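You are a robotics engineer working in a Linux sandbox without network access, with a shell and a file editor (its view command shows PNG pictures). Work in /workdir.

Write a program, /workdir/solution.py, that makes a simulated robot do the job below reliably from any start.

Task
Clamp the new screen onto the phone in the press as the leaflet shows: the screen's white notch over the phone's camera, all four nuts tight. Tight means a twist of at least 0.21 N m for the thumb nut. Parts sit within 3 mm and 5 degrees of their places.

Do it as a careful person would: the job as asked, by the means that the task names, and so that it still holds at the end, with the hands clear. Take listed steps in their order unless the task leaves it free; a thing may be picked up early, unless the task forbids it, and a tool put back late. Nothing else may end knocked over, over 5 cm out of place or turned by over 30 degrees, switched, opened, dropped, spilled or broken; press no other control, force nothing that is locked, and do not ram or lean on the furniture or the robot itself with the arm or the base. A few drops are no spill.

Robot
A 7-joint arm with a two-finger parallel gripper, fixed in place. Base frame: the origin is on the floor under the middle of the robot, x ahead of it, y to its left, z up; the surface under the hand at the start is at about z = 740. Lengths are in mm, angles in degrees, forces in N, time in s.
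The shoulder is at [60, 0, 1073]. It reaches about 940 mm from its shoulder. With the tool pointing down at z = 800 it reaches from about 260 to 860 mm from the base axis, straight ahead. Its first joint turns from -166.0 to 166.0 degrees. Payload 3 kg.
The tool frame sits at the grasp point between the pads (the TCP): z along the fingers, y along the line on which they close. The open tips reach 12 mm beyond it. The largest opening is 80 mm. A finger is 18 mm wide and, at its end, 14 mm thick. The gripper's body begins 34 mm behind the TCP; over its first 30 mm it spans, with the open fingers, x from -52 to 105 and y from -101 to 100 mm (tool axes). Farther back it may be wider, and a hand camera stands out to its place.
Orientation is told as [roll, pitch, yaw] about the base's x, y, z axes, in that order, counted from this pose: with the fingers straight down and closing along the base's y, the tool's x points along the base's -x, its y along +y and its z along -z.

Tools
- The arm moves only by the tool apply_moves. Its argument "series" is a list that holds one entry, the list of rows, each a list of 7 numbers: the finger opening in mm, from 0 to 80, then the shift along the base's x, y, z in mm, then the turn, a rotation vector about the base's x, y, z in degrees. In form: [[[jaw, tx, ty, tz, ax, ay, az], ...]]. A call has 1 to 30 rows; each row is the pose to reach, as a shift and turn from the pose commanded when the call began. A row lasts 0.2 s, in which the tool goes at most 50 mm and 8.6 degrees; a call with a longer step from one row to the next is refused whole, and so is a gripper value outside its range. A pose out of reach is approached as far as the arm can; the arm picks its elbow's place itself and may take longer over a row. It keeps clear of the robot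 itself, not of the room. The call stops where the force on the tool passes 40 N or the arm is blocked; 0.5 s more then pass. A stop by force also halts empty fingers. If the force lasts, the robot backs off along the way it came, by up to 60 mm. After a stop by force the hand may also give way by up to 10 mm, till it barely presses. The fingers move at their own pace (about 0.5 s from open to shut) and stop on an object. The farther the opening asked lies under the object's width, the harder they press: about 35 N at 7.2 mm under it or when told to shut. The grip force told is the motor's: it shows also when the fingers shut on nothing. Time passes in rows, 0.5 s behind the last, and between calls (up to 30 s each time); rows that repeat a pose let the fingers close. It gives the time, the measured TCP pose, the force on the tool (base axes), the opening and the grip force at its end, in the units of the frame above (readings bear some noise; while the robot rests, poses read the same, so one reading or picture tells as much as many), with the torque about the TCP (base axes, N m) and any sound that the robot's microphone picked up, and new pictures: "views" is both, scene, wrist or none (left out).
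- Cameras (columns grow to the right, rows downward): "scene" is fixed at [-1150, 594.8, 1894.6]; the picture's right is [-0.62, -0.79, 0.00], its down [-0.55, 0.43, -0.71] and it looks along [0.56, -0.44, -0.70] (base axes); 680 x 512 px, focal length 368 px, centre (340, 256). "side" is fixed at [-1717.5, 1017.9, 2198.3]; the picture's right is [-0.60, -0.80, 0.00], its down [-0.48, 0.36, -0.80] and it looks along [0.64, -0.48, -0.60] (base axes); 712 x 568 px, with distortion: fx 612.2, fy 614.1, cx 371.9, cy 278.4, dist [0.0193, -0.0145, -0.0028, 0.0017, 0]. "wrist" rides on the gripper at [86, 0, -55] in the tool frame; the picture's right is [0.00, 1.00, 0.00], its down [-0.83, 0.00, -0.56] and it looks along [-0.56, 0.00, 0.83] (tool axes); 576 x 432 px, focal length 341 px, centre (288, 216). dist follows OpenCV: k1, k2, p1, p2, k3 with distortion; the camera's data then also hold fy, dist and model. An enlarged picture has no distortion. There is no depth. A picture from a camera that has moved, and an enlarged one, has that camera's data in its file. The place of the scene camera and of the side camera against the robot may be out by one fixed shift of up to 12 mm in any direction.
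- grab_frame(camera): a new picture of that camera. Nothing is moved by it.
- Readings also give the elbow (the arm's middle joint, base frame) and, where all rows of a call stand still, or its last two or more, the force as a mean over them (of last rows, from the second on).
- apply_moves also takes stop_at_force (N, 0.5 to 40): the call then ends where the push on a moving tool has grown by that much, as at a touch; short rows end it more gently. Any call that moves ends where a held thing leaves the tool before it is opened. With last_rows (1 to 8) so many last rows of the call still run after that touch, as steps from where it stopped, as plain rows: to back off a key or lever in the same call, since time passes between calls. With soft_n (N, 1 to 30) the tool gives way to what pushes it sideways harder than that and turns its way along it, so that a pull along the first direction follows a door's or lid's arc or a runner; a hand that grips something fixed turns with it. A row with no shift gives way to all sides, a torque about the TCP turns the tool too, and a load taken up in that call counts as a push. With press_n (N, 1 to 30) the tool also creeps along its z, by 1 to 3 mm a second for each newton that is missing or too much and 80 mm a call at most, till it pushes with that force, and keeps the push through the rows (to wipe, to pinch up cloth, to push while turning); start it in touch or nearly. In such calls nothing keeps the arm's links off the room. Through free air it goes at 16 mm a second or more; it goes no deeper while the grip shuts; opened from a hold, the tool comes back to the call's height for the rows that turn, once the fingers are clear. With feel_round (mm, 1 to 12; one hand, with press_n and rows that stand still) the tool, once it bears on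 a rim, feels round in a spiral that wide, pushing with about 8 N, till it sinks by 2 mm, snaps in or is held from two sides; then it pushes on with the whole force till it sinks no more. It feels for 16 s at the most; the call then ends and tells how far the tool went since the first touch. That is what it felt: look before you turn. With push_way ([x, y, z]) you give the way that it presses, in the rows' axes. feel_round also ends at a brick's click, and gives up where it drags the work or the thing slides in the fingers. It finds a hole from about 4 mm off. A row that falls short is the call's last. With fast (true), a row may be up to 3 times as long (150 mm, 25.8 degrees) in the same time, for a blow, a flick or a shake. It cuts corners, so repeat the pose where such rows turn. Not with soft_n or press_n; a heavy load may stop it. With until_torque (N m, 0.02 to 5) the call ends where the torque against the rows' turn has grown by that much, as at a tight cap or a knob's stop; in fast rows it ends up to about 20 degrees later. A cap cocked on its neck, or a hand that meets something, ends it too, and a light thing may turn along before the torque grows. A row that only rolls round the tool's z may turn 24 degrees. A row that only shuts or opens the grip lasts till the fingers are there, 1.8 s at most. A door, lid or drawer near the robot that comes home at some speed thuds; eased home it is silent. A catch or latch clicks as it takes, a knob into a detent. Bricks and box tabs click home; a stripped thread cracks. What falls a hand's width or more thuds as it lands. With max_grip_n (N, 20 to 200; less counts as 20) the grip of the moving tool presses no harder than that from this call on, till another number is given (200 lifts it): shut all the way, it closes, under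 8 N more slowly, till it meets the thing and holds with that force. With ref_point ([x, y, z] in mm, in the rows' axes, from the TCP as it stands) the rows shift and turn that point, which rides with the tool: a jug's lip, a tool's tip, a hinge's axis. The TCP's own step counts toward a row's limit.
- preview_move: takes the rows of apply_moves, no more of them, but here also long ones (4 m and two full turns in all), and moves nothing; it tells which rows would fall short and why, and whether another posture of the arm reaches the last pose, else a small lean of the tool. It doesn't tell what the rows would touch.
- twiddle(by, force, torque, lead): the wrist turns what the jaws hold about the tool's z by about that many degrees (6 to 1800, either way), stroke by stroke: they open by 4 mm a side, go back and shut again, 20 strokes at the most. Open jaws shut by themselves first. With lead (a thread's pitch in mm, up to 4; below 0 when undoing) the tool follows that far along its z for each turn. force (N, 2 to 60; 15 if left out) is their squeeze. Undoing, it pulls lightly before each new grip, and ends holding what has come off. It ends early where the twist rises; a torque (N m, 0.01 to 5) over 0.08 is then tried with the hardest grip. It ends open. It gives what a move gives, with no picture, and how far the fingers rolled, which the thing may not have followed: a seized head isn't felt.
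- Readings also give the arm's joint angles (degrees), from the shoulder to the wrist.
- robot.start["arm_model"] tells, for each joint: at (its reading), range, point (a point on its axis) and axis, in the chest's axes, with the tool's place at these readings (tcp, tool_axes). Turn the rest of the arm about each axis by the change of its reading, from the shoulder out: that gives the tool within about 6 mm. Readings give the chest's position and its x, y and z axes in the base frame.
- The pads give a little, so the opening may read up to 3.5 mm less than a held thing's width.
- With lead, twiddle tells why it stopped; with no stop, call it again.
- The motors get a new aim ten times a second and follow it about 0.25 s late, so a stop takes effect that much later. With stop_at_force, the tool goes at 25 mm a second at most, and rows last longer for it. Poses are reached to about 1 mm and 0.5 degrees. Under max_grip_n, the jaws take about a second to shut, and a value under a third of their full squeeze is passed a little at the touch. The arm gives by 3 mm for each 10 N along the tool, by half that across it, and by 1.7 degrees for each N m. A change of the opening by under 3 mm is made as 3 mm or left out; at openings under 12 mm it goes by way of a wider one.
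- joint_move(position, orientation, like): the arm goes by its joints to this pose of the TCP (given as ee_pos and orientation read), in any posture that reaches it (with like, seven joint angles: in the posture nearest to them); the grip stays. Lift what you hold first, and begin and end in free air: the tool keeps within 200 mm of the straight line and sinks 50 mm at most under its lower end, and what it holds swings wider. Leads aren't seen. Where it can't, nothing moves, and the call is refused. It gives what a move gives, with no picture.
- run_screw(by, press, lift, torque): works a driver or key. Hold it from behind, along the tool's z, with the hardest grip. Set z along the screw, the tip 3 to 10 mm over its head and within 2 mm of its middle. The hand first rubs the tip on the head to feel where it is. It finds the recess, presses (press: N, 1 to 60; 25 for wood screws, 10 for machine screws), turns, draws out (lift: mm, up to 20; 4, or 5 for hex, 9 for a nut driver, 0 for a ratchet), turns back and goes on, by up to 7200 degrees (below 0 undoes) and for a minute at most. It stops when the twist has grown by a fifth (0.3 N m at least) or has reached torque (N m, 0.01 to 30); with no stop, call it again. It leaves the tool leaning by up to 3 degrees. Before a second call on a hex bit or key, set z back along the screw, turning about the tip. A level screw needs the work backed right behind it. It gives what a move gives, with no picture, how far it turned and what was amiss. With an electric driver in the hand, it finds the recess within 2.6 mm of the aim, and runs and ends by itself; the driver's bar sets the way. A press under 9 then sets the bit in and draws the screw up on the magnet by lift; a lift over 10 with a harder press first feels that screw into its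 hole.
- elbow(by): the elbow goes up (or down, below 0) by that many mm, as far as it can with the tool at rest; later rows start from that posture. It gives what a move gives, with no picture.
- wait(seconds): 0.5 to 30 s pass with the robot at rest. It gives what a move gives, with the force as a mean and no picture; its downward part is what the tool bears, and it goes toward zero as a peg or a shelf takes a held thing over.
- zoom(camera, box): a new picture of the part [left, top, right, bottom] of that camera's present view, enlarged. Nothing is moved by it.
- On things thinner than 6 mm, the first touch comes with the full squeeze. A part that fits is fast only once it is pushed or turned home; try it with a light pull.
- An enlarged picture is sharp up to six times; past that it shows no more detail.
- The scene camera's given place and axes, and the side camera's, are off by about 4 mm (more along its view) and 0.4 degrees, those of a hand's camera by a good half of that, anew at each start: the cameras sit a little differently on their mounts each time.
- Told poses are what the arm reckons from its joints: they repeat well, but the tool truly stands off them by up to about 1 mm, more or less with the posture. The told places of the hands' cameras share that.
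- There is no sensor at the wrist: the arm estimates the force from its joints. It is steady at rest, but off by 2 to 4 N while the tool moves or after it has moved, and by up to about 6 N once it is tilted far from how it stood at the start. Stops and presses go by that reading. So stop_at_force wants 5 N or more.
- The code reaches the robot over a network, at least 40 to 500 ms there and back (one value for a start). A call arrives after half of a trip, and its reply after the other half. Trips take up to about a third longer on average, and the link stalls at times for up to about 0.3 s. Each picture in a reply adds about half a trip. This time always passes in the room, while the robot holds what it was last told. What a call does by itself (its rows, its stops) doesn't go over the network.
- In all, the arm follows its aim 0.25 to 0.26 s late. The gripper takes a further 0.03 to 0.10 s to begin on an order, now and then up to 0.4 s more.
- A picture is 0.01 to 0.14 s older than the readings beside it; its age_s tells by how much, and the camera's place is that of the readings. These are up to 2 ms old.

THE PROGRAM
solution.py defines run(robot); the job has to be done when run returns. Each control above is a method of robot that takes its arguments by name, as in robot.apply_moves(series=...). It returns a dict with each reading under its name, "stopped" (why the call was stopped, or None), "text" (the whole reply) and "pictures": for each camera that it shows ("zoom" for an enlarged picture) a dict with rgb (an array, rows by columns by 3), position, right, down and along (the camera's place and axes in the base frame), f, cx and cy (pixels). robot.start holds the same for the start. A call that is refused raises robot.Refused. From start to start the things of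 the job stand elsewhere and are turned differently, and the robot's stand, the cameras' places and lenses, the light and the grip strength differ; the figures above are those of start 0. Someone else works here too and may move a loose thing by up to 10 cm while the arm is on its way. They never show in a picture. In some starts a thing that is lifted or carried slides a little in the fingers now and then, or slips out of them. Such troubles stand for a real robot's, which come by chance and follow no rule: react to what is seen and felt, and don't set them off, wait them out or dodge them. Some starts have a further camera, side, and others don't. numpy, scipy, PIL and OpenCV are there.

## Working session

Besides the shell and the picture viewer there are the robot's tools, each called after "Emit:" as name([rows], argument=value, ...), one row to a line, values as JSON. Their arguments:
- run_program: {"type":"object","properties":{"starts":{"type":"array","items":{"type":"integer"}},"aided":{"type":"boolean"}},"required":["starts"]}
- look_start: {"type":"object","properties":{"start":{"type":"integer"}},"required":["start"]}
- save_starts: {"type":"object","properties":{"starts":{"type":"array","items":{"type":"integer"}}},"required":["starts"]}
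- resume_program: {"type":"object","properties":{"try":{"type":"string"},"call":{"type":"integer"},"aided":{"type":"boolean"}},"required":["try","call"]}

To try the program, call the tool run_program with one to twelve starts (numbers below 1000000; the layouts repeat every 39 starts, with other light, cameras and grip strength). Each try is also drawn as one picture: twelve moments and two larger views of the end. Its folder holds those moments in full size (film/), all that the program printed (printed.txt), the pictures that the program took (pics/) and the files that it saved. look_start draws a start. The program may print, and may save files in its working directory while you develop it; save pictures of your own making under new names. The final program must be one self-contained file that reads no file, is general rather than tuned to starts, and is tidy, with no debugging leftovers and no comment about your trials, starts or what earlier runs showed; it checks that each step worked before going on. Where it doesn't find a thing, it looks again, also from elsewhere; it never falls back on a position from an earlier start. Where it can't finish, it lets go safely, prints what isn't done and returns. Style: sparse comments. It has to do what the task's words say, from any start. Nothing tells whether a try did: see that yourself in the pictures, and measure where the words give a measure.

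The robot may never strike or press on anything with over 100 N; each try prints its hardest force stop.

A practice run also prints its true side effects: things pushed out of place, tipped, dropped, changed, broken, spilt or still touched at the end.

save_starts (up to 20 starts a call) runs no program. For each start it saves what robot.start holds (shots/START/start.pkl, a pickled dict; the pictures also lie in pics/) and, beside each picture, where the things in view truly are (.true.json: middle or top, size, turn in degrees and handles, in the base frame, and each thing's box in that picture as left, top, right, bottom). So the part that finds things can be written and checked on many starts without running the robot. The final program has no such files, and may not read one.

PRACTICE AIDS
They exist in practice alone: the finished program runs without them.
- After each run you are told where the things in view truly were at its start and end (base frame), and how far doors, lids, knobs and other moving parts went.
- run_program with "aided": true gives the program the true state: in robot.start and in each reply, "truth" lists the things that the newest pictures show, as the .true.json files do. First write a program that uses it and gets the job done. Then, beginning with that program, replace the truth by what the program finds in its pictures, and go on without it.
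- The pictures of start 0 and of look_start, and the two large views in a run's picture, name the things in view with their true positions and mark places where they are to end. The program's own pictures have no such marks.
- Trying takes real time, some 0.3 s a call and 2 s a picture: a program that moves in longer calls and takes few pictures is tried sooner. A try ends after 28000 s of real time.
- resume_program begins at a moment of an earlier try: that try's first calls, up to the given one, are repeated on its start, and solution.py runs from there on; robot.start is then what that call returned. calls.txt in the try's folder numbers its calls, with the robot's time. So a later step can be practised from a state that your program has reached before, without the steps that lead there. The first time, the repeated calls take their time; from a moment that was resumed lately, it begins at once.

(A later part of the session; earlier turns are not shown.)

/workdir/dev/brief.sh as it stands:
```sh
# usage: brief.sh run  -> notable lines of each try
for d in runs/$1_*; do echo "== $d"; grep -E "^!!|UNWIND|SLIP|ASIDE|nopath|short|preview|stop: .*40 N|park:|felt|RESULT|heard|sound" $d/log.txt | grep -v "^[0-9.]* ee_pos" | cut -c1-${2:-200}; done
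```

Emit:
run_program(starts=[26,27,28,9,13,15,16,19,23,24,5,7], aided=true)

```text
start 26: the program ran to its end; ended at 1400 s after 465 calls; force stops 1, the hardest at 40 N; side effects: none; picture: runs/035_start26/film.png
truly, at the start (base frame, mm): press base middle [552.0, 79.0, 773.0], turned -171.0 degrees; corner guide middle [393.0, 9.0, 756.0], turned -7.0 degrees; corner guide middle [362.0, 109.0, 756.0], turned -13.0 degrees; corner guide middle [345.0, 421.0, 754.0], turned 124.0 degrees; corner guide middle [423.0, 438.0, 756.0], turned -88.0 degrees; screenless phone middle [673.0, 422.0, 750.0], turned 0.0 degrees; new screen middle [526.0, 345.0, 755.0], turned -90.0 degrees; rubber press pad middle [641.0, -110.0, 751.0], turned -107.0 degrees; clamp bridge middle [421.0, -306.0, 759.0], turned -134.0 degrees; clamp bridge middle [615.0, -269.0, 762.0], turned 148.0 degrees; thumb nut middle [551.0, -129.0, 753.0], turned -85.0 degrees; thumb nut middle [404.0, -167.0, 753.0], turned 42.0 degrees; thumb nut middle [385.0, -80.0, 753.0], turned -108.0 degrees; thumb nut middle [526.0, -203.0, 753.0], turned 109.0 degrees; grey work mat middle [526.0, 130.0, 747.0], turned -90.0 degrees; screen press leaflet middle [840.0, 74.0, 873.0], turned -95.0 degrees
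truly, at the end (base frame, mm): press base middle [548.0, 75.0, 773.0], turned -172.0 degrees; corner guide middle [605.0, 112.0, 768.0], turned 10.0 degrees; corner guide middle [613.0, 55.0, 768.0], turned -83.0 degrees; corner guide middle [485.0, 96.0, 768.0], turned 98.0 degrees; corner guide middle [492.0, 39.0, 768.0], turned -173.0 degrees; screenless phone middle [549.0, 75.0, 762.0], turned -173.0 degrees; new screen middle [549.0, 76.0, 768.0], turned -173.0 degrees; rubber press pad middle [549.0, 75.0, 774.0], turned -173.0 degrees; clamp bridge middle [574.0, 79.0, 774.0], turned 7.0 degrees; clamp bridge middle [523.0, 73.0, 774.0], turned -172.0 degrees; thumb nut middle [569.0, 121.0, 797.0], turned -97.0 degrees; thumb nut middle [528.0, 30.0, 797.0], turned 82.0 degrees; thumb nut middle [580.0, 37.0, 797.0], turned -103.0 degrees; thumb nut middle [517.0, 114.0, 797.0], turned 144.0 degrees; grey work mat middle [526.0, 130.0, 747.0], turned -90.0 degrees; screen press leaflet middle [840.0, 74.0, 873.0], turned -95.0 degrees
[241.1] Trying again: the screen was not seen where it had been.
[439.9] Trying again: the thumb nut slipped out of the fingers.
[1400.3] The screen is clamped and all four nuts are tight.

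start 27: the program ran to its end; ended at 1451 s after 456 calls; force stops 0; side effects: none; picture: runs/035_start27/film.png
truly, at the start (base frame, mm): press base middle [593.0, 157.0, 773.0], turned -79.0 degrees; corner guide middle [372.0, 311.0, 756.0], turned 172.0 degrees; corner guide middle [408.0, 104.0, 756.0], turned -175.0 degrees; corner guide middle [369.0, 430.0, 756.0], turned 9.0 degrees; corner guide middle [358.0, 561.0, 756.0], turned 106.0 degrees; screenless phone middle [640.0, 449.0, 750.0], turned -23.0 degrees; new screen middle [530.0, 395.0, 755.0], turned -90.0 degrees; rubber press pad middle [420.0, -73.0, 751.0], turned 178.0 degrees; clamp bridge middle [465.0, 5.0, 762.0], turned 115.0 degrees; clamp bridge middle [639.0, -189.0, 762.0], turned 145.0 degrees; thumb nut middle [514.0, -247.0, 753.0], turned 23.0 degrees; thumb nut middle [440.0, -180.0, 753.0], turned 103.0 degrees; thumb nut middle [558.0, -179.0, 753.0], turned 79.0 degrees; thumb nut middle [568.0, -43.0, 753.0], turned 107.0 degrees
truly, at the end (base frame, mm): press base middle [593.0, 157.0, 773.0], turned -79.0 degrees; corner guide middle [576.0, 92.0, 768.0], turned -169.0 degrees; corner guide middle [633.0, 103.0, 768.0], turned -79.0 degrees; corner guide middle [610.0, 222.0, 768.0], turned 12.0 degrees; corner guide middle [554.0, 212.0, 768.0], turned 102.0 degrees; screenless phone middle [593.0, 157.0, 762.0], turned -80.0 degrees; new screen middle [593.0, 157.0, 768.0], turned -79.0 degrees; rubber press pad middle [594.0, 157.0, 774.0], turned -79.0 degrees; clamp bridge middle [598.0, 132.0, 774.0], turned 101.0 degrees; clamp bridge middle [589.0, 184.0, 774.0], turned 100.0 degrees; thumb nut middle [639.0, 140.0, 797.0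], turned 47.0 degrees; thumb nut middle [557.0, 124.0, 797.0], turned 136.0 degrees; thumb nut middle [630.0, 191.0, 797.0], turned 115.0 degrees; thumb nut middle [547.0, 175.0, 797.0], turned 100.0 degrees; grey work mat middle [530.0, 180.0, 747.0], turned -90.0 degrees; screen press leaflet middle [841.0, 275.0, 873.0], turned -90.0 degrees
[1450.8] The screen is clamped and all four nuts are tight.

start 28: the program ran to its end; ended at 1427 s after 463 calls; force stops 0; side effects: none; picture: runs/035_start28/film.png
truly, at the start (base frame, mm): press base middle [398.0, 412.0, 773.0], turned 38.0 degrees; corner guide middle [109.0, 709.0, 756.0], turned -2.0 degrees; corner guide middle [166.0, 640.0, 756.0], turned 174.0 degrees; corner guide middle [245.0, 396.0, 756.0], turned 2.0 degrees; corner guide middle [238.0, 569.0, 756.0], turned -3.0 degrees; screenless phone middle [260.0, 757.0, 750.0], turned 52.0 degrees; new screen middle [272.0, 619.0, 755.0], turned -45.0 degrees; rubber press pad middle [640.0, 407.0, 751.0], turned -112.0 degrees; clamp bridge middle [431.0, 225.0, 762.0], turned -127.0 degrees; clamp bridge middle [619.0, 240.0, 762.0], turned 113.0 degrees; thumb nut middle [549.0, 170.0, 753.0], turned 96.0 degrees; thumb nut middle [659.0, 112.0, 753.0], turned 87.0 degrees; thumb nut middle [747.0, 241.0, 753.0], turned -116.0 degrees; thumb nut middle [624.0, 76.0, 753.0], turned 118.0 degrees
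truly, at the end (base frame, mm): press base middle [398.0, 410.0, 773.0], turned 37.0 degrees; corner guide middle [366.0, 351.0, 768.0], turned -142.0 degrees; corner guide middle [332.0, 396.0, 768.0], turned 128.0 degrees; corner guide middle [429.0, 469.0, 768.0], turned 35.0 degrees; corner guide middle [463.0, 424.0, 768.0], turned -53.0 degrees; screenless phone middle [397.0, 411.0, 762.0], turned 37.0 degrees; new screen middle [396.0, 410.0, 768.0], turned 37.0 degrees; rubber press pad middle [397.0, 410.0, 774.0], turned -143.0 degrees; clamp bridge middle [377.0, 394.0, 774.0], turned 37.0 degrees; clamp bridge middle [419.0, 426.0, 774.0], turned -143.0 degrees; thumb nut middle [352.0, 428.0, 797.0], turned 117.0 degrees; thumb nut middle [402.0, 361.0, 797.0], turned 111.0 degrees; thumb nut middle [393.0, 459.0, 797.0], turned -105.0 degrees; thumb nut middle [444.0, 392.0, 797.0], turned 143.0 degrees; grey work mat middle [424.0, 467.0, 747.0], turned -45.0 degrees; screen press leaflet middle [588.0, 752.0, 873.0], turned -47.0 degrees
[74.2] Trying again: the corner guide slipped out of the fingers.
[1426.5] The screen is clamped and all four nuts are tight.

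start 9: the program ran to its end; ended at 1481 s after 508 calls; force stops 1, the hardest at 40 N; side effects: none; picture: runs/035_start9/film.png
truly, at the start (base frame, mm): press base middle [320.0, 585.0, 773.0], turned 15.0 degrees; corner guide middle [-100.0, 775.0, 753.0], turned -133.0 degrees; corner guide middle [-40.0, 811.0, 756.0], turned -178.0 degrees; corner guide middle [80.0, 501.0, 756.0], turned -5.0 degrees; corner guide middle [28.0, 746.0, 756.0], turned -21.0 degrees; screenless phone middle [190.0, 829.0, 750.0], turned -34.0 degrees; new screen middle [131.0, 689.0, 755.0], turned -45.0 degrees; rubber press pad middle [543.0, 467.0, 751.0], turned 121.0 degrees; clamp bridge middle [158.0, 462.0, 762.0], turned -9.0 degrees; clamp bridge middle [514.0, 327.0, 762.0], turned 22.0 degrees; thumb nut middle [368.0, 262.0, 753.0], turned 19.0 degrees; thumb nut middle [417.0, 397.0, 753.0], turned -27.0 degrees; thumb nut middle [562.0, 223.0, 753.0], turned -71.0 degrees; thumb nut middle [633.0, 312.0, 753.0], turned -4.0 degrees; grey work mat middle [283.0, 537.0, 747.0], turned -45.0 degrees
truly, at the end (base frame, mm): press base middle [320.0, 584.0, 773.0], turned 15.0 degrees; corner guide middle [371.0, 627.0, 768.0], turned 15.0 degrees; corner guide middle [254.0, 596.0, 768.0], turned 105.0 degrees; corner guide middle [386.0, 572.0, 768.0], turned -75.0 degrees; corner guide middle [269.0, 540.0, 768.0], turned -166.0 degrees; screenless phone middle [320.0, 584.0, 762.0], turned -165.0 degrees; new screen middle [320.0, 584.0, 768.0], turned -165.0 degrees; rubber press pad middle [320.0, 584.0, 774.0], turned 15.0 degrees; clamp bridge middle [294.0, 577.0, 774.0], turned 15.0 degrees; clamp bridge middle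 [346.0, 590.0, 774.0], turned 15.0 degrees; thumb nut middle [356.0, 550.0, 797.0], turned 25.0 degrees; thumb nut middle [284.0, 618.0, 797.0], turned -49.0 degrees; thumb nut middle [334.0, 631.0, 797.0], turned -29.0 degrees; thumb nut middle [306.0, 536.0, 797.0], turned 1.0 degrees; grey work mat middle [283.0, 537.0, 747.0], turned -45.0 degrees; screen press leaflet middle [499.0, 786.0, 873.0], turned -39.0 degrees
[328.0] Trying again: the screen was not seen where it had been.
[512.2] Trying again: the fingers did not get hold of the thumb nut.
[1480.8] The screen is clamped and all four nuts are tight.

start 13: the program ran to its end; ended at 1288 s after 441 calls; force stops 0; side effects: none; picture: runs/035_start13/film.png
truly, at the start (base frame, mm): press base middle [311.0, 566.0, 773.0], turned -28.0 degrees; corner guide middle [127.0, 497.0, 756.0], turned 179.0 degrees; corner guide middle [-148.0, 637.0, 753.0], turned 0.0 degrees; corner guide middle [76.0, 420.0, 755.0], turned 57.0 degrees; corner guide middle [44.0, 599.0, 756.0], turned -88.0 degrees; screenless phone middle [101.0, 804.0, 750.0], turned 116.0 degrees; new screen middle [60.0, 689.0, 755.0], turned -45.0 degrees; rubber press pad middle [549.0, 380.0, 751.0], turned 97.0 degrees; clamp bridge middle [192.0, 371.0, 762.0], turned -160.0 degrees; clamp bridge middle [512.0, 279.0, 762.0], turned -154.0 degrees; thumb nut middle [335.0, 214.0, 753.0], turned 145.0 degrees; thumb nut middle [470.0, 458.0, 753.0], turned -167.0 degrees; thumb nut middle [373.0, 160.0, 753.0], turned 136.0 degrees; thumb nut middle [388.0, 247.0, 753.0], turned 36.0 degrees; grey work mat middle [212.0, 537.0, 747.0], turned -45.0 degrees
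truly, at the end (base frame, mm): press base middle [310.0, 562.0, 773.0], turned -28.0 degrees; corner guide middle [350.0, 509.0, 768.0], turned -118.0 degrees; corner guide middle [269.0, 616.0, 768.0], turned 63.0 degrees; corner guide middle [243.0, 565.0, 768.0], turned 153.0 degrees; corner guide middle [377.0, 560.0, 768.0], turned -30.0 degrees; screenless phone middle [309.0, 563.0, 762.0], turned -28.0 degrees; new screen middle [310.0, 563.0, 768.0], turned -28.0 degrees; rubber press pad middle [310.0, 563.0, 774.0], turned 153.0 degrees; clamp bridge middle [333.0, 551.0, 774.0], turned 152.0 degrees; clamp bridge middle [287.0, 574.0, 774.0], turned 151.0 degrees; thumb nut middle [313.0, 513.0, 797.0], turned 149.0 degrees; thumb nut middle [267.0, 537.0, 797.0], turned -169.0 degrees; thumb nut middle [306.0, 612.0, 797.0], turned 169.0 degrees; thumb nut middle [352.0, 587.0, 797.0], turned 36.0 degrees; grey work mat middle [212.0, 537.0, 747.0], turned -45.0 degrees; screen press leaflet middle [452.0, 747.0, 873.0], turned -43.0 degrees
[1287.5] The screen is clamped and all four nuts are tight.

start 15: the program ran to its end; ended at 1347 s after 469 calls; force stops 0; side effects: none; picture: runs/035_start15/film.png
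truly, at the start (base frame, mm): press base middle [600.0, 79.0, 773.0], turned 79.0 degrees; corner guide middle [480.0, 102.0, 756.0], turned -180.0 degrees; corner guide middle [485.0, 232.0, 756.0], turned -27.0 degrees; corner guide middle [451.0, 525.0, 755.0], turned 154.0 degrees; corner guide middle [651.0, 511.0, 756.0], turned -25.0 degrees; screenless phone middle [753.0, 279.0, 750.0], turned -74.0 degrees; new screen middle [630.0, 345.0, 755.0], turned -90.0 degrees; rubber press pad middle [735.0, -85.0, 751.0], turned -93.0 degrees; clamp bridge middle [600.0, -45.0, 762.0], turned -86.0 degrees; clamp bridge middle [713.0, -256.0, 762.0], turned 42.0 degrees; thumb nut middle [548.0, -99.0, 753.0], turned 101.0 degrees; thumb nut middle [500.0, -265.0, 753.0], turned -5.0 degrees; thumb nut middle [617.0, -135.0, 753.0], turned -162.0 degrees; thumb nut middle [477.0, -195.0, 753.0], turned -45.0 degrees; grey work mat middle [630.0, 130.0, 747.0], turned -90.0 degrees
truly, at the end (base frame, mm): press base middle [598.0, 78.0, 773.0], turned 80.0 degrees; corner guide middle [615.0, 13.0, 768.0], turned -101.0 degrees; corner guide middle [637.0, 132.0, 768.0], turned -10.0 degrees; corner guide middle [559.0, 24.0, 768.0], turned 170.0 degrees; corner guide middle [581.0, 143.0, 768.0], turned 80.0 degrees; screenless phone middle [598.0, 78.0, 762.0], turned -101.0 degrees; new screen middle [598.0, 78.0, 768.0], turned -100.0 degrees; rubber press pad middle [598.0, 78.0, 774.0], turned -100.0 degrees; clamp bridge middle [592.0, 52.0, 774.0], turned -100.0 degrees; clamp bridge middle [603.0, 104.0, 774.0], turned 79.0 degrees; thumb nut middle [634.0, 45.0, 797.0], turned 94.0 degrees; thumb nut middle [644.0, 96.0, 797.0], turned 30.0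 degrees; thumb nut middle [552.0, 60.0, 797.0], turned -166.0 degrees; thumb nut middle [561.0, 111.0, 797.0], turned -21.0 degrees; grey work mat middle [630.0, 130.0, 747.0], turned -90.0 degrees; screen press leaflet middle [930.0, 40.0, 873.0], turned -93.0 degrees
[240.4] Trying again: the screen slipped out of the fingers.
[1347.1] The screen is clamped and all four nuts are tight.

start 16: the program ran to its end; ended at 1377 s after 488 calls; force stops 1, the hardest at 40 N; side effects: none; picture: runs/035_start16/film.png
truly, at the start (base frame, mm): press base middle [358.0, 580.0, 773.0], turned -133.0 degrees; corner guide middle [131.0, 616.0, 756.0], turned 133.0 degrees; corner guide middle [61.0, 645.0, 756.0], turned 142.0 degrees; corner guide middle [4.0, 813.0, 753.0], turned -30.0 degrees; corner guide middle [-52.0, 724.0, 756.0], turned -107.0 degrees; screenless phone middle [218.0, 844.0, 750.0], turned 40.0 degrees; new screen middle [202.0, 689.0, 755.0], turned -45.0 degrees; rubber press pad middle [624.0, 431.0, 751.0], turned 148.0 degrees; clamp bridge middle [399.0, 260.0, 762.0], turned 32.0 degrees; clamp bridge middle [463.0, 350.0, 762.0], turned -143.0 degrees; thumb nut middle [518.0, 199.0, 753.0], turned -92.0 degrees; thumb nut middle [678.0, 293.0, 753.0], turned -20.0 degrees; thumb nut middle [607.0, 238.0, 753.0], turned 133.0 degrees; thumb nut middle [500.0, 264.0, 753.0], turned 6.0 degrees
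truly, at the end (base frame, mm): press base middle [356.0, 578.0, 773.0], turned -134.0 degrees; corner guide middle [377.0, 642.0, 768.0], turned 46.0 degrees; corner guide middle [293.0, 554.0, 768.0], turned 137.0 degrees; corner guide middle [335.0, 515.0, 768.0], turned -136.0 degrees; corner guide middle [419.0, 602.0, 768.0], turned -44.0 degrees; screenless phone middle [356.0, 578.0, 762.0], turned -133.0 degrees; new screen middle [356.0, 578.0, 768.0], turned -134.0 degrees; rubber press pad middle [356.0, 578.0, 774.0], turned -134.0 degrees; clamp bridge middle [375.0, 596.0, 774.0], turned 45.0 degrees; clamp bridge middle [338.0, 559.0, 774.0], turned -134.0 degrees; thumb nut middle [344.0, 626.0, 797.0], turned -62.0 degrees; thumb nut middle [368.0, 530.0, 797.0], turned 11.0 degrees; thumb nut middle [308.0, 588.0, 797.0], turned 163.0 degrees; thumb nut middle [404.0, 567.0, 797.0], turned 0.0 degrees; grey work mat middle [354.0, 537.0, 747.0], turned -45.0 degrees; screen press leaflet middle [624.0, 721.0, 873.0], turned -41.0 degrees
[257.8] Trying again: the screen was not seen where it had been.
[293.2] Trying again: the screen slipped out of the fingers.
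[1376.7] The screen is clamped and all four nuts are tight.

start 19: the program ran to its end; ended at 1280 s after 439 calls; force stops 0; side effects: none; picture: runs/035_start19/film.png
truly, at the start (base frame, mm): press base middle [479.0, 270.0, 773.0], turned 105.0 degrees; corner guide middle [299.0, 424.0, 754.0], turned 16.0 degrees; corner guide middle [520.0, 545.0, 756.0], turned 48.0 degrees; corner guide middle [408.0, 546.0, 756.0], turned 105.0 degrees; corner guide middle [307.0, 644.0, 756.0], turned 75.0 degrees; screenless phone middle [585.0, 445.0, 750.0], turned -86.0 degrees; new screen middle [480.0, 445.0, 755.0], turned -90.0 degrees; rubber press pad middle [623.0, -46.0, 751.0], turned 13.0 degrees; clamp bridge middle [388.0, 45.0, 762.0], turned 76.0 degrees; clamp bridge middle [466.0, -8.0, 762.0], turned -92.0 degrees; thumb nut middle [496.0, -138.0, 753.0], turned -109.0 degrees; thumb nut middle [417.0, -117.0, 753.0], turned 138.0 degrees; thumb nut middle [598.0, -141.0, 753.0], turned -161.0 degrees; thumb nut middle [331.0, -150.0, 753.0], turned 39.0 degrees
truly, at the end (base frame, mm): press base middle [475.0, 265.0, 773.0], turned 106.0 degrees; corner guide middle [431.0, 315.0, 768.0], turned 106.0 degrees; corner guide middle [486.0, 331.0, 768.0], turned 16.0 degrees; corner guide middle [465.0, 199.0, 768.0], turned -164.0 degrees; corner guide middle [520.0, 215.0, 768.0], turned -77.0 degrees; screenless phone middle [476.0, 265.0, 762.0], turned -74.0 degrees; new screen middle [476.0, 266.0, 768.0], turned -74.0 degrees; rubber press pad middle [476.0, 266.0, 774.0], turned 106.0 degrees; clamp bridge middle [482.0, 240.0, 774.0], turned 107.0 degrees; clamp bridge middle [469.0, 290.0, 774.0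], turned -75.0 degrees; thumb nut middle [428.0, 279.0, 797.0], turned -63.0 degrees; thumb nut middle [523.0, 251.0, 797.0], turned 162.0 degrees; thumb nut middle [442.0, 228.0, 797.0], turned -130.0 degrees; thumb nut middle [509.0, 301.0, 797.0], turned 68.0 degrees; grey work mat middle [480.0, 230.0, 747.0], turned -90.0 degrees; screen press leaflet middle [803.0, 181.0, 873.0], turned -90.0 degrees
[1280.1] The screen is clamped and all four nuts are tight.

start 23: the program ran to its end; ended at 1383 s after 474 calls; force stops 0; side effects: none; picture: runs/035_start23/film.png
truly, at the start (base frame, mm): press base middle [393.0, 621.0, 773.0], turned 42.0 degrees; corner guide middle [474.0, 413.0, 756.0], turned -68.0 degrees; corner guide middle [21.0, 617.0, 755.0], turned -167.0 degrees; corner guide middle [154.0, 742.0, 756.0], turned -31.0 degrees; corner guide middle [55.0, 759.0, 756.0], turned 46.0 degrees; screenless phone middle [267.0, 787.0, 750.0], turned 113.0 degrees; new screen middle [237.0, 654.0, 755.0], turned -45.0 degrees; rubber press pad middle [623.0, 390.0, 751.0], turned -30.0 degrees; clamp bridge middle [491.0, 357.0, 762.0], turned -41.0 degrees; clamp bridge middle [606.0, 143.0, 759.0], turned -140.0 degrees; thumb nut middle [508.0, 289.0, 753.0], turned 52.0 degrees; thumb nut middle [445.0, 274.0, 753.0], turned 50.0 degrees; thumb nut middle [472.0, 233.0, 753.0], turned 16.0 degrees; thumb nut middle [702.0, 325.0, 753.0], turned 164.0 degrees
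truly, at the end (base frame, mm): press base middle [393.0, 620.0, 773.0], turned 42.0 degrees; corner guide middle [367.0, 559.0, 768.0], turned -138.0 degrees; corner guide middle [419.0, 682.0, 768.0], turned 44.0 degrees; corner guide middle [457.0, 639.0, 768.0], turned -49.0 degrees; corner guide middle [328.0, 601.0, 768.0], turned 132.0 degrees; screenless phone middle [393.0, 620.0, 762.0], turned 42.0 degrees; new screen middle [393.0, 620.0, 768.0], turned 42.0 degrees; rubber press pad middle [393.0, 621.0, 774.0], turned 42.0 degrees; clamp bridge middle [374.0, 603.0, 774.0], turned 42.0 degrees; clamp bridge middle [413.0, 638.0, 774.0], turned 42.0 degrees; thumb nut middle [440.0, 606.0, 797.0], turned 44.0 degrees; thumb nut middle [401.0, 572.0, 797.0], turned 36.0 degrees; thumb nut middle [384.0, 669.0, 797.0], turned 45.0 degrees; thumb nut middle [345.0, 634.0, 797.0], turned -166.0 degrees; grey work mat middle [389.0, 502.0, 747.0], turned -45.0 degrees; screen press leaflet middle [647.0, 682.0, 873.0], turned -49.0 degrees
[55.4] Trying again: the corner guide is not where it was.
[235.2] Trying again: the phone slipped out of the fingers.
[1383.1] The screen is clamped and all four nuts are tight.

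start 24: the program ran to its end; ended at 1465 s after 503 calls; force stops 0; side effects: none; picture: runs/035_start24/film.png
truly, at the start (base frame, mm): press base middle [472.0, 602.0, 773.0], turned 66.0 degrees; corner guide middle [433.0, 341.0, 756.0], turned 100.0 degrees; corner guide middle [172.0, 694.0, 756.0], turned -25.0 degrees; corner guide middle [296.0, 418.0, 756.0], turned 42.0 degrees; corner guide middle [128.0, 734.0, 756.0], turned 54.0 degrees; screenless phone middle [331.0, 806.0, 750.0], turned -30.0 degrees; new screen middle [308.0, 654.0, 755.0], turned -45.0 degrees; rubber press pad middle [524.0, 235.0, 751.0], turned 116.0 degrees; clamp bridge middle [540.0, 389.0, 762.0], turned 141.0 degrees; clamp bridge middle [693.0, 407.0, 762.0], turned -113.0 degrees; thumb nut middle [599.0, 159.0, 753.0], turned 85.0 degrees; thumb nut middle [726.0, 301.0, 753.0], turned -116.0 degrees; thumb nut middle [803.0, 345.0, 753.0], turned 2.0 degrees; thumb nut middle [652.0, 126.0, 753.0], turned 75.0 degrees
truly, at the end (base frame, mm): press base middle [472.0, 600.0, 773.0], turned 66.0 degrees; corner guide middle [420.0, 556.0, 768.0], turned 156.0 degrees; corner guide middle [523.0, 644.0, 768.0], turned -28.0 degrees; corner guide middle [473.0, 533.0, 768.0], turned -115.0 degrees; corner guide middle [471.0, 667.0, 768.0], turned 66.0 degrees; screenless phone middle [472.0, 601.0, 762.0], turned -114.0 degrees; new screen middle [472.0, 600.0, 768.0], turned -114.0 degrees; rubber press pad middle [471.0, 601.0, 774.0], turned 66.0 degrees; clamp bridge middle [482.0, 624.0, 774.0], turned -114.0 degrees; clamp bridge middle [461.0, 576.0, 774.0], turned 65.0 degrees; thumb nut middle [423.0, 594.0, 797.0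], turned 100.0 degrees; thumb nut middle [499.0, 559.0, 797.0], turned -105.0 degrees; thumb nut middle [521.0, 606.0, 797.0], turned 25.0 degrees; thumb nut middle [444.0, 641.0, 797.0], turned 90.0 degrees; screen press leaflet middle [689.0, 710.0, 873.0], turned -43.0 degrees; grey work mat middle [460.0, 502.0, 747.0], turned -45.0 degrees
[105.2] Trying again: the corner guide is not where it was.
[706.4] Trying again: the thumb nut has moved in the fingers.
[1464.5] The screen is clamped and all four nuts are tight.

start 5: the program ran to its end; ended at 1390 s after 484 calls; force stops 0; side effects: none; picture: runs/035_start5/film.png
truly, at the start (base frame, mm): press base middle [420.0, 526.0, 773.0], turned -144.0 degrees; corner guide middle [273.0, 484.0, 756.0], turned 22.0 degrees; corner guide middle [253.0, 534.0, 756.0], turned 81.0 degrees; corner guide middle [311.0, 430.0, 756.0], turned 51.0 degrees; corner guide middle [196.0, 521.0, 756.0], turned 5.0 degrees; screenless phone middle [262.0, 779.0, 750.0], turned -141.0 degrees; new screen middle [237.0, 654.0, 755.0], turned -45.0 degrees; rubber press pad middle [592.0, 429.0, 751.0], turned 128.0 degrees; clamp bridge middle [449.0, 347.0, 762.0], turned -108.0 degrees; clamp bridge middle [578.0, 279.0, 762.0], turned -99.0 degrees; thumb nut middle [661.0, 319.0, 753.0], turned -172.0 degrees; thumb nut middle [710.0, 372.0, 753.0], turned -109.0 degrees; thumb nut middle [566.0, 152.0, 753.0], turned 51.0 degrees; thumb nut middle [713.0, 263.0, 753.0], turned -109.0 degrees; grey work mat middle [389.0, 502.0, 747.0], turned -45.0 degrees; screen press leaflet middle [661.0, 697.0, 873.0], turned -42.0 degrees
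truly, at the end (base frame, mm): press base middle [420.0, 526.0, 773.0], turned -144.0 degrees; corner guide middle [486.0, 539.0, 768.0], turned -55.0 degrees; corner guide middle [354.0, 513.0, 768.0], turned 126.0 degrees; corner guide middle [452.0, 585.0, 768.0], turned 36.0 degrees; corner guide middle [388.0, 467.0, 768.0], turned -144.0 degrees; screenless phone middle [420.0, 526.0, 762.0], turned -144.0 degrees; new screen middle [420.0, 526.0, 768.0], turned -144.0 degrees; rubber press pad middle [420.0, 526.0, 774.0], turned 37.0 degrees; clamp bridge middle [399.0, 511.0, 774.0], turned 36.0 degrees; clamp bridge middle [441.0, 542.0, 774.0], turned 36.0 degrees; thumb nut middle [465.0, 507.0, 797.0], turned -179.0 degrees; thumb nut middle [416.0, 575.0, 797.0], turned -88.0 degrees; thumb nut middle [374.0, 545.0, 797.0], turned 35.0 degrees; thumb nut middle [423.0, 477.0, 797.0], turned -83.0 degrees; grey work mat middle [389.0, 502.0, 747.0], turned -45.0 degrees; screen press leaflet middle [661.0, 697.0, 873.0], turned -42.0 degrees
[150.2] Trying again: the corner guide did not go in.
[436.5] Trying again: the thumb nut has moved in the fingers.
[1389.5] The screen is clamped and all four nuts are tight.

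start 7: the program ran to its end; ended at 1329 s after 441 calls; force stops 0; side effects: none; picture: runs/035_start7/film.png
truly, at the start (base frame, mm): press base middle [341.0, 484.0, 773.0], turned -43.0 degrees; corner guide middle [130.0, 819.0, 756.0], turned 134.0 degrees; corner guide middle [191.0, 542.0, 756.0], turned -119.0 degrees; corner guide middle [138.0, 758.0, 756.0], turned -142.0 degrees; corner guide middle [77.0, 737.0, 756.0], turned -110.0 degrees; screenless phone middle [362.0, 717.0, 750.0], turned 144.0 degrees; new screen middle [202.0, 689.0, 755.0], turned -45.0 degrees; rubber press pad middle [580.0, 460.0, 751.0], turned -48.0 degrees; clamp bridge middle [238.0, 412.0, 762.0], turned -131.0 degrees; clamp bridge middle [511.0, 403.0, 762.0], turned 28.0 degrees; thumb nut middle [549.0, 176.0, 753.0], turned -83.0 degrees; thumb nut middle [392.0, 291.0, 753.0], turned 76.0 degrees; thumb nut middle [639.0, 385.0, 753.0], turned -138.0 degrees; thumb nut middle [588.0, 230.0, 753.0], turned 46.0 degrees; grey work mat middle [354.0, 537.0, 747.0], turned -45.0 degrees
truly, at the end (base frame, mm): press base middle [340.0, 484.0, 773.0], turned -44.0 degrees; corner guide middle [316.0, 546.0, 768.0], turned 46.0 degrees; corner guide middle [404.0, 463.0, 768.0], turned -44.0 degrees; corner guide middle [365.0, 421.0, 768.0], turned -134.0 degrees; corner guide middle [276.0, 504.0, 768.0], turned 136.0 degrees; screenless phone middle [340.0, 483.0, 762.0], turned -43.0 degrees; new screen middle [340.0, 484.0, 768.0], turned -43.0 degrees; rubber press pad middle [340.0, 484.0, 774.0], turned -43.0 degrees; clamp bridge middle [359.0, 466.0, 774.0], turned 136.0 degrees; clamp bridge middle [322.0, 501.0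, 774.0], turned -43.0 degrees; thumb nut middle [350.0, 532.0, 797.0], turned -62.0 degrees; thumb nut middle [388.0, 496.0, 797.0], turned 63.0 degrees; thumb nut middle [292.0, 471.0, 797.0], turned -125.0 degrees; thumb nut middle [330.0, 435.0, 797.0], turned 66.0 degrees; grey work mat middle [354.0, 537.0, 747.0], turned -45.0 degrees; screen press leaflet middle [530.0, 811.0, 873.0], turned -37.0 degrees
[1328.9] The screen is clamped and all four nuts are tight.
```

```bash
cd /workdir && sh dev/brief.sh 035 160 | head -120; wc -l src/*
```

```text
== runs/035_start13
113.8 UNWIND [36.3, -7.2, 53.6, 140.1, -2.1, 61.6, -22.6]
148.4 UNWIND [22.9, 46.7, 52.7, 112.8, -53.4, 48.4, -46.4]
!! The screen is clamped and all four nuts are tight.
== runs/035_start15
238.6 SLIP [601.2  88.7 826.8] w 0.0 stopped in row 15: the held thing left the tool; the commanded pose is now the measured one
!! Trying again: the screen slipped out of the fingers.
278.1   park: match 1.00 at [631.98 344.02 755.59] moved [0. 0. 0.] [0. 0. 0.]  #41
!! The screen is clamped and all four nuts are tight.
== runs/035_start16
205.7   park: match 1.00 at [ 77.53 642.12 751.75] moved [0. 0. 0.] [0. 0. 0.]  #33
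!! Trying again: the screen was not seen where it had been.
291.6 SLIP [248.3 658.1 806.7] w 0.0 stopped in row 6: the held thing left the tool; the commanded pose is now the measured one
!! Trying again: the screen slipped out of the fingers.
484.2     stop: stopped in row 13: the force on the tool passed its limit at 40 N (the readings are from after the stop); the  [406.6, 569.8, 813.6] [-0.8, -0.4
!! The screen is clamped and all four nuts are tight.
== runs/035_start19
317.6 UNWIND [-58.4, -13.5, 58.3, 141.6, 6.0, 63.6, -22.3]
!! The screen is clamped and all four nuts are tight.
== runs/035_start23
!! Trying again: the corner guide is not where it was.
140.6   felt: off [-0.29  0.07  0.32] [-0.27  0.29  0.27] F [-0.8, -2.5, -0.5] w 25.5 42.8 q7 16.1 stopped in row 6: it sank and bears again, or is held from tw
233.6 SLIP [269.7 784.8 778.6] w 6.4 stopped in row 4: the held thing left the tool; the commanded pose is now the measured one
!! Trying again: the phone slipped out of the fingers.
247.7     preview (18 rows, q [61.5, 51.3, 27.5, 60.3, -41.9, 60.5, -120.9], twist 140->39): would fall short: row 7, 8, 9, 10, 11, 12, 13, 14 (row 7: the arm i
247.7     preview (20 rows, q [61.5, 51.3, 27.5, 60.3, -41.9, 60.5, -120.9], twist 140->39): would fall short: row 4, 5, 6, 7, 8, 9, 10, 11, 12, 13, 14, 15, 16,
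!! The screen is clamped and all four nuts are tight.
== runs/035_start24
89.7   felt: off [-0.01 -0.11 -0.06] [ 0.15  0.11 -0.76] F [-0.7, 0.0, 1.4] w 25.6 23.2 q7 -18.7 stopped in row 6: it sank and bears again, or is held from two 
!! Trying again: the corner guide is not where it was.
234.6 ASIDE [ 15.77 -78.43   0.  ] top True tilt 156 cost 8.5 at [330.14 801.28 769.6 ]
650.8     preview (24 rows, q [9.7, 55.7, 27.9, 59.9, -37.0, 54.2, -140.5], twist 157->10): would fall short: row 7, 8, 9, 10, 11, 12, 13, 14, 15, 16 (row 7: th
650.8     preview (26 rows, q [9.7, 55.7, 27.9, 59.9, -37.0, 54.2, -140.5], twist 157->10): would fall short: row 5, 6, 7, 8, 9, 10, 11, 12, 13, 14, 15, 16, 17,
669.8   park: match 1.00 at [785.93 308.68 753.36] moved [0. 0. 0.] [0. 0. 0.]  #70
!! Trying again: the thumb nut has moved in the fingers.
706.4   park: match 1.00 at [531.59 478.71 753.36] moved [0. 0. 0.] [0. 0. 0.]  #75
!! The screen is clamped and all four nuts are tight.
== runs/035_start26
!! Trying again: the screen was not seen where it had been.
438.1 SLIP [561.4 -71.2 794.3] w 0.0 stopped in row 5: the held thing left the tool; the commanded pose is now the measured one
!! Trying again: the thumb nut slipped out of the fingers.
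672.8     stop: stopped in row 1: the force on the tool passed its limit at 40 N (the readings are from after the stop); the c [383.9, -80.2, 761.4] [-1.1, -0.2
!! The screen is clamped and all four nuts are tight.
== runs/035_start27
95.8   felt: off [-0.01 -0.88  0.05] [0.15 0.16 0.45] F [2.8, -1.5, -0.7] w 25.6 22.7 q7 -61.1 stopped in row 6: it sank and bears again, or is held from two si
106.0 UNWIND [-20.1, -1.6, 66.4, 134.9, -4.2, 64.3, -12.5]
334.9   park: match 1.00 at [415.2  -85.63 752.1 ] moved [0. 0. 0.] [0. 0. 0.] err [ -4.8  -12.63   1.1 ] yaw 178 tilt 0 #43
!! The screen is clamped and all four nuts are tight.
== runs/035_start28
72.5 SLIP [405.8 464.7 836.1] w 0.0 stopped in row 11: the held thing left the tool; the commanded pose is now the measured one
!! Trying again: the corner guide slipped out of the fingers.
127.7   felt: off [-0.85 -0.9   0.45] [ 0.25 -0.06 -0.39] F [-0.7, 0.4, -1.0] w 25.2 44.6 q7 26.6 stopped in row 6: it sank and bears again, or is held from two
163.5   felt: off [-0.1  -0.21  0.28] [-0.03  0.08 -0.25] F [1.7, -0.3, -0.5] w 25.5 45.2 q7 20.8 stopped in row 6: it sank and bears again, or is held from two
235.5   felt: off [-0.23 -0.52 -0.01] [ 0.5   0.29 -0.32] F [0.4, -1.3, -1.6] w 25.2 45.0 q7 27.9 stopped in row 6: it sank and bears again, or is held from two
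311.4 UNWIND [-7.7, 38.6, 56.2, 127.2, -51.5, 41.1, -132.5]
365.9   felt: off [-2.18 -0.05  0.29] [-0.71 -1.81  0.49] F [-2.5, -0.5, 8.4] w 52.5 43.9 q7 2.7 
!! The screen is clamped and all four nuts are tight.
== runs/035_start5
77.6   felt: off [-0.04 -0.84  0.52] [0.39 0.35 0.32] F [-0.5, 1.9, 0.3] w 25.3 42.7 q7 22.1 stopped in row 6: it sank and bears again, or is held from two side
147.2   felt: off [ 0.14 -0.03  4.14] [ 0.84 -0.49 -0.07] F [1.3, 0.7, 2.1] w 25.1 43.3 q7 -132.7 stopped in row 6: it sank and bears again, or is held from two
!! Trying again: the corner guide did not go in.
150.2   park: match 1.00 at [340.58 415.7  757.22] moved [0. 0. 0.] [0. 0. 0.]  #24
!! Trying again: the thumb nut has moved in the fingers.
436.5   park: match 1.00 at [382.97 627.84 754.72] moved [0. 0. 0.] [0. 0. 0.]  #64
!! The screen is clamped and all four nuts are tight.
== runs/035_start7
112.5   felt: off [ 0.7  -0.8  -0.03] [ 0.25 -0.03 -0.46] F [0.4, -0.3, -1.0] w 25.5 42.1 q7 -65.3 stopped in row 6: it sank and bears again, or is held from tw
194.9   felt: off [ 0.16 -0.66  0.17] [ 0.55 -0.21  0.08] F [0.7, 0.1, -1.0] w 25.3 42.2 q7 -35.0 stopped in row 6: it sank and bears again, or is held from two
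!! The screen is clamped and all four nuts are tight.
== runs/035_start9
187.0   park: match 1.00 at [-31.24 729.86 756.7 ] moved [0. 0. 0.] [0. 0. 0.]  #29
238.8 ASIDE [ 32.54 -83.91   0.  ] top True tilt 156 cost 5.7 at [187.68 824.6  770.34]
250.6     stop: stopped in row 4: the force on the tool passed its limit at 40 N (the readings are from after the stop); the c [187.7, 824.4, 769.9] [-1.0, 2.0,
!! Trying again: the screen was not seen where it had been.
!! Trying again: the fingers did not get hold of the thumb nut.
!! The screen is clamped and all four nuts are tight.
  320 src/a_geometry.py
  372 src/b_vision.py
  157 src/c_arm.py
  173 src/d_plan.py
  676 src/e_job.py
 1698 total
```

```bash
cd /workdir && grep -n -B8 -A6 "passed its limit" runs/035_start26/log.txt | cut -c1-260; echo ------; grep -n -B8 -A6 "passed its limit" runs/035_start9/log.txt | cut -c1-260; echo -----; grep -n -B6 -A6 "passed its limit" runs/035_start16/log.txt | cut -c1-260
```

```text
126-650.8   base: match 0.84 at [551.46  78.36 773.56] moved [-0.23 -0.11 -0.06] [-0.    0.    0.07] err [-0.54 -0.64  0.56] yaw -171 tilt 0 #71
127-650.8   nut: match 0.97 at [569.74 124.51 797.37] moved [-0.6   0.5  -2.43] [ 0. -0. -0.] err [-1.26 -0.49  0.37] yaw -85 tilt 0 #71
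128-650.8 left -0.69
129-saved state10.pkl 654.5
130-660.7 parts: nut[525, -203, 754]0.95 nut[402, -167, 754]0.98 nut[383, -80, 754]0.97
131-660.7 PLAN thumb nut cost 0.9 tips [0.  0.  2.5] pitch 0 tilt 0 open 42 twist 24 wd 266
132-666.1   hover: match 0.98 at [383.38 -80.01 753.9 ] moved [ 0.44  0.19 -0.02] [-0.  0.  0.] err [-1.62 -0.01  0.9 ] yaw -108 tilt 0 #73
133-671.8   down: off [ 0.72 -0.29  0.2 ] [-0.02  0.1  -0.03] F [-0.8, 0.0, 0.4] w 42.6 0.1 q7 -23.5 
134:672.8     stop: stopped in row 1: the force on the tool passed its limit at 40 N (the readings are from after the stop); the c [383.9, -80.2, 761.4] [-1.1, -0.2, -0.2]
135:672.8   gripped: off [ 0.52 -0.19  0.5 ] [ 0.   -0.   -0.03] F [-1.1, -0.2, -0.2] w 26.2 21.1 q7 -23.5 stopped in row 1: the force on the tool passed its limit at 40 N (the 
136-679.7   held: match 0.94 at [584.65  41.17 822.08] moved [ 0.   -0.13  0.17] [-0.16  0.08 -0.  ] err [-1.35 -0.83  0.08] yaw -89 tilt 0 #74
137-679.7   base: match 0.84 at [550.82  78.2  773.45] moved [-0.64 -0.15 -0.11] [-0.    0.    0.16] err [-1.18 -0.8   0.45] yaw -171 tilt 0 #75
138-686.1   seated: off [0.08 0.15 0.53] [-0.25  0.03  0.07] F [-0.8, -1.6, 4.4] w 25.5 21.0 q7 -21.3 
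139-710.4 ee_pos: [584.9, 41.6, 811.9] | orientation: [0.3, 0.5, -90.1] | torque: [-0.05, -0.05, 0.08] | gripper_width: 40.7 | stops so far: 1, the hardest at 40 N | fingers rolled: 300.0 | strokes: 4
140-713.3   check: match 0.99 at [583.77  41.19 804.07] moved [ 0.4   0.15 -0.87] [-0.12  0.21 -0.  ] err [-1.23 -0.81  0.07] yaw -23 tilt 0 #76
141-720.3   base: match 0.91 at [551.43  78.32 773.83] moved [0.61 0.12 0.38] [-0.    0.   -0.05] err [-0.57 -0.68  0.83] yaw -171 tilt 0 #77
------
50-222.8   held: match 0.90 at [367.65 627.2  825.19] moved [-2.16 -1.4   0.26] [-0.03 -0.05  0.27] err [-1.35 -0.8   1.19] yaw 15 tilt 0 #33
51-222.8   base: match 0.86 at [319.26 584.12 773.96] moved [ 0.55 -0.53 -0.03] [-0.    0.   -0.17] err [-0.74 -0.88  0.96] yaw 15 tilt 0 #34
52-230.1   seated: off [-0.32  0.06 -0.33] [0.11 0.2  0.15] F [0.8, 1.8, 2.0] w 25.5 38.8 q7 47.7 
53-234.4   check: match 0.93 at [369.94 627.54 769.06] moved [-0.37  0.01  0.09] [ 0.05 -0.05 -0.04] err [-1.06 -0.46  1.06] yaw 15 tilt 0 #35
54-saved state4.pkl 234.4
55-238.8 parts: nut[632, 312, 754]0.96 nut[561, 223, 754]0.90 nut[416, 397, 754]0.90 pad[542, 467, 752]0.88 nut[368, 261, 754]0.85 bridge[513, 328, 763]0.85 screen[130, 689, 755]0.82 bridge[158, 462, 762]0.98/7 phone[188, 829, 751]0.86
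56-238.8 PLAN phone cost inf
57-238.8 ASIDE [ 32.54 -83.91   0.  ] top True tilt 156 cost 5.7 at [187.68 824.6  770.34]
58:250.6     stop: stopped in row 4: the force on the tool passed its limit at 40 N (the readings are from after the stop); the c [187.7, 824.4, 769.9] [-1.0, 2.0, -0.3]
59-256.8   drawn: off [-1.62  0.51 -0.64] [ 0.09 -0.11  0.16] F [-1.1, 5.8, 6.8] w 0.2 0.2 q7 8.1 
60-262.4 parts: nut[632, 312, 754]0.96 nut[561, 223, 754]0.90 nut[416, 397, 754]0.90 pad[542, 467, 752]0.88 nut[368, 261, 754]0.85 bridge[513, 328, 763]0.85 bridge[158, 462, 762]0.98/7 phone[212, 764, 751]0.89
61-262.4 PLAN phone cost 5.6 tips [0.  0.  4.2] pitch 0 tilt 0 open 70 twist 68 wd 699
62-269.3   hover: match 1.00 at [211.85 763.85 751.62] moved [ 0.32 -0.64  0.39] [ 0.    0.   -0.16] err [-1.15 -0.15  1.62] yaw -34 tilt 0 #38
63-274.7   down: off [ 0.05  0.25 -0.02] [ 0.08 -0.06  0.18] F [0.9, 0.9, -0.7] w 69.7 0.1 q7 -58.7 
64-276.0   gripped: off [ 0.15  0.15 -0.22] [ 0.08 -0.06 -0.22] F [0.0, 0.6, -1.5] w 55.1 39.2 q7 -58.2 
-----
118-458.9 PLAN thumb nut cost 1.0 tips [0.  0.  2.5] pitch 0 tilt 0 open 42 twist 24 wd 438
119-464.4   hover: match 0.99 at [499.66 264.64 754.64] moved [ 0.18  0.12 -0.11] [-0.  0. -0.] err [-0.34  0.64  1.64] yaw 6 tilt 0 #69
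120-469.6   down: off [-0.06 -0.04  0.36] [-0.17 -0.25 -0.01] F [-1.0, -1.3, -1.8] w 42.0 0.1 q7 -43.2 
121-471.2   gripped: off [ 0.04 -0.14  0.36] [-0.17 -0.25 -0.01] F [-1.0, -1.1, -2.1] w 27.1 34.5 q7 -43.2 
122-479.1   held: match 0.85 at [405.87 571.87 822.51] moved [-0.59  1.04 -0.03] [-0.21 -0.17 -0.  ] err [-0.13  1.87  1.51] yaw 18 tilt 0 #70
123-479.1   base: match 0.80 at [357.51 580.78 774.21] moved [-0.14 -0.02 -0.02] [-0.   -0.    0.11] err [-0.49  0.78  1.21] yaw -133 tilt 0 #71
124:484.2     stop: stopped in row 13: the force on the tool passed its limit at 40 N (the readings are from after the stop); the  [406.6, 569.8, 813.6] [-0.8, -0.4, -0.9]
125:484.2   seated: off [-0.05 -0.18  0.21] [-0.63  0.12 -0.03] F [-0.8, -0.4, -0.9] w 27.1 34.0 q7 -18.1 stopped in row 13: the force on the tool passed its limit at 40 N (the
126-502.8 ee_pos: [406.0, 569.8, 812.1] | orientation: [-0.6, -0.3, -53.0] | torque: [0.24, 0.1, -0.3] | gripper_width: 42.4 | stops so far: 1, the hardest at 40 N | fingers rolled: 300.0 | strokes: 3
127-505.6   check: match 1.00 at [406.01 570.83 805.01] moved [ 0.04 -0.34 -0.7 ] [-0.07  0.1  -0.  ] err [0.01 1.83 1.01] yaw 77 tilt 0 #72
128-512.9   base: match 0.94 at [357.99 580.08 774.4 ] moved [ 0.47 -0.69  0.18] [ 0.    0.   -0.34] err [-0.01  1.08  1.4 ] yaw -133 tilt 0 #73
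129-512.9   nut: match 0.96 at [405.84 569.79 804.98] moved [-0.54 -0.42 -0.92] [-0. -0. -0.] err [-0.16  0.79  0.98] yaw 77 tilt 0 #73
130-512.9 left 6.08
131-579.2 ee_pos: [406.3, 568.9, 808.7] | orientation: [0.1, 0.2, -71.4] | torque: [0.2, -0.03, -0.29] | gripper_width: 40.5 | stops so far: 1, the hardest at 40 N | fingers rolled: 1160.0 | strokes: 7
```

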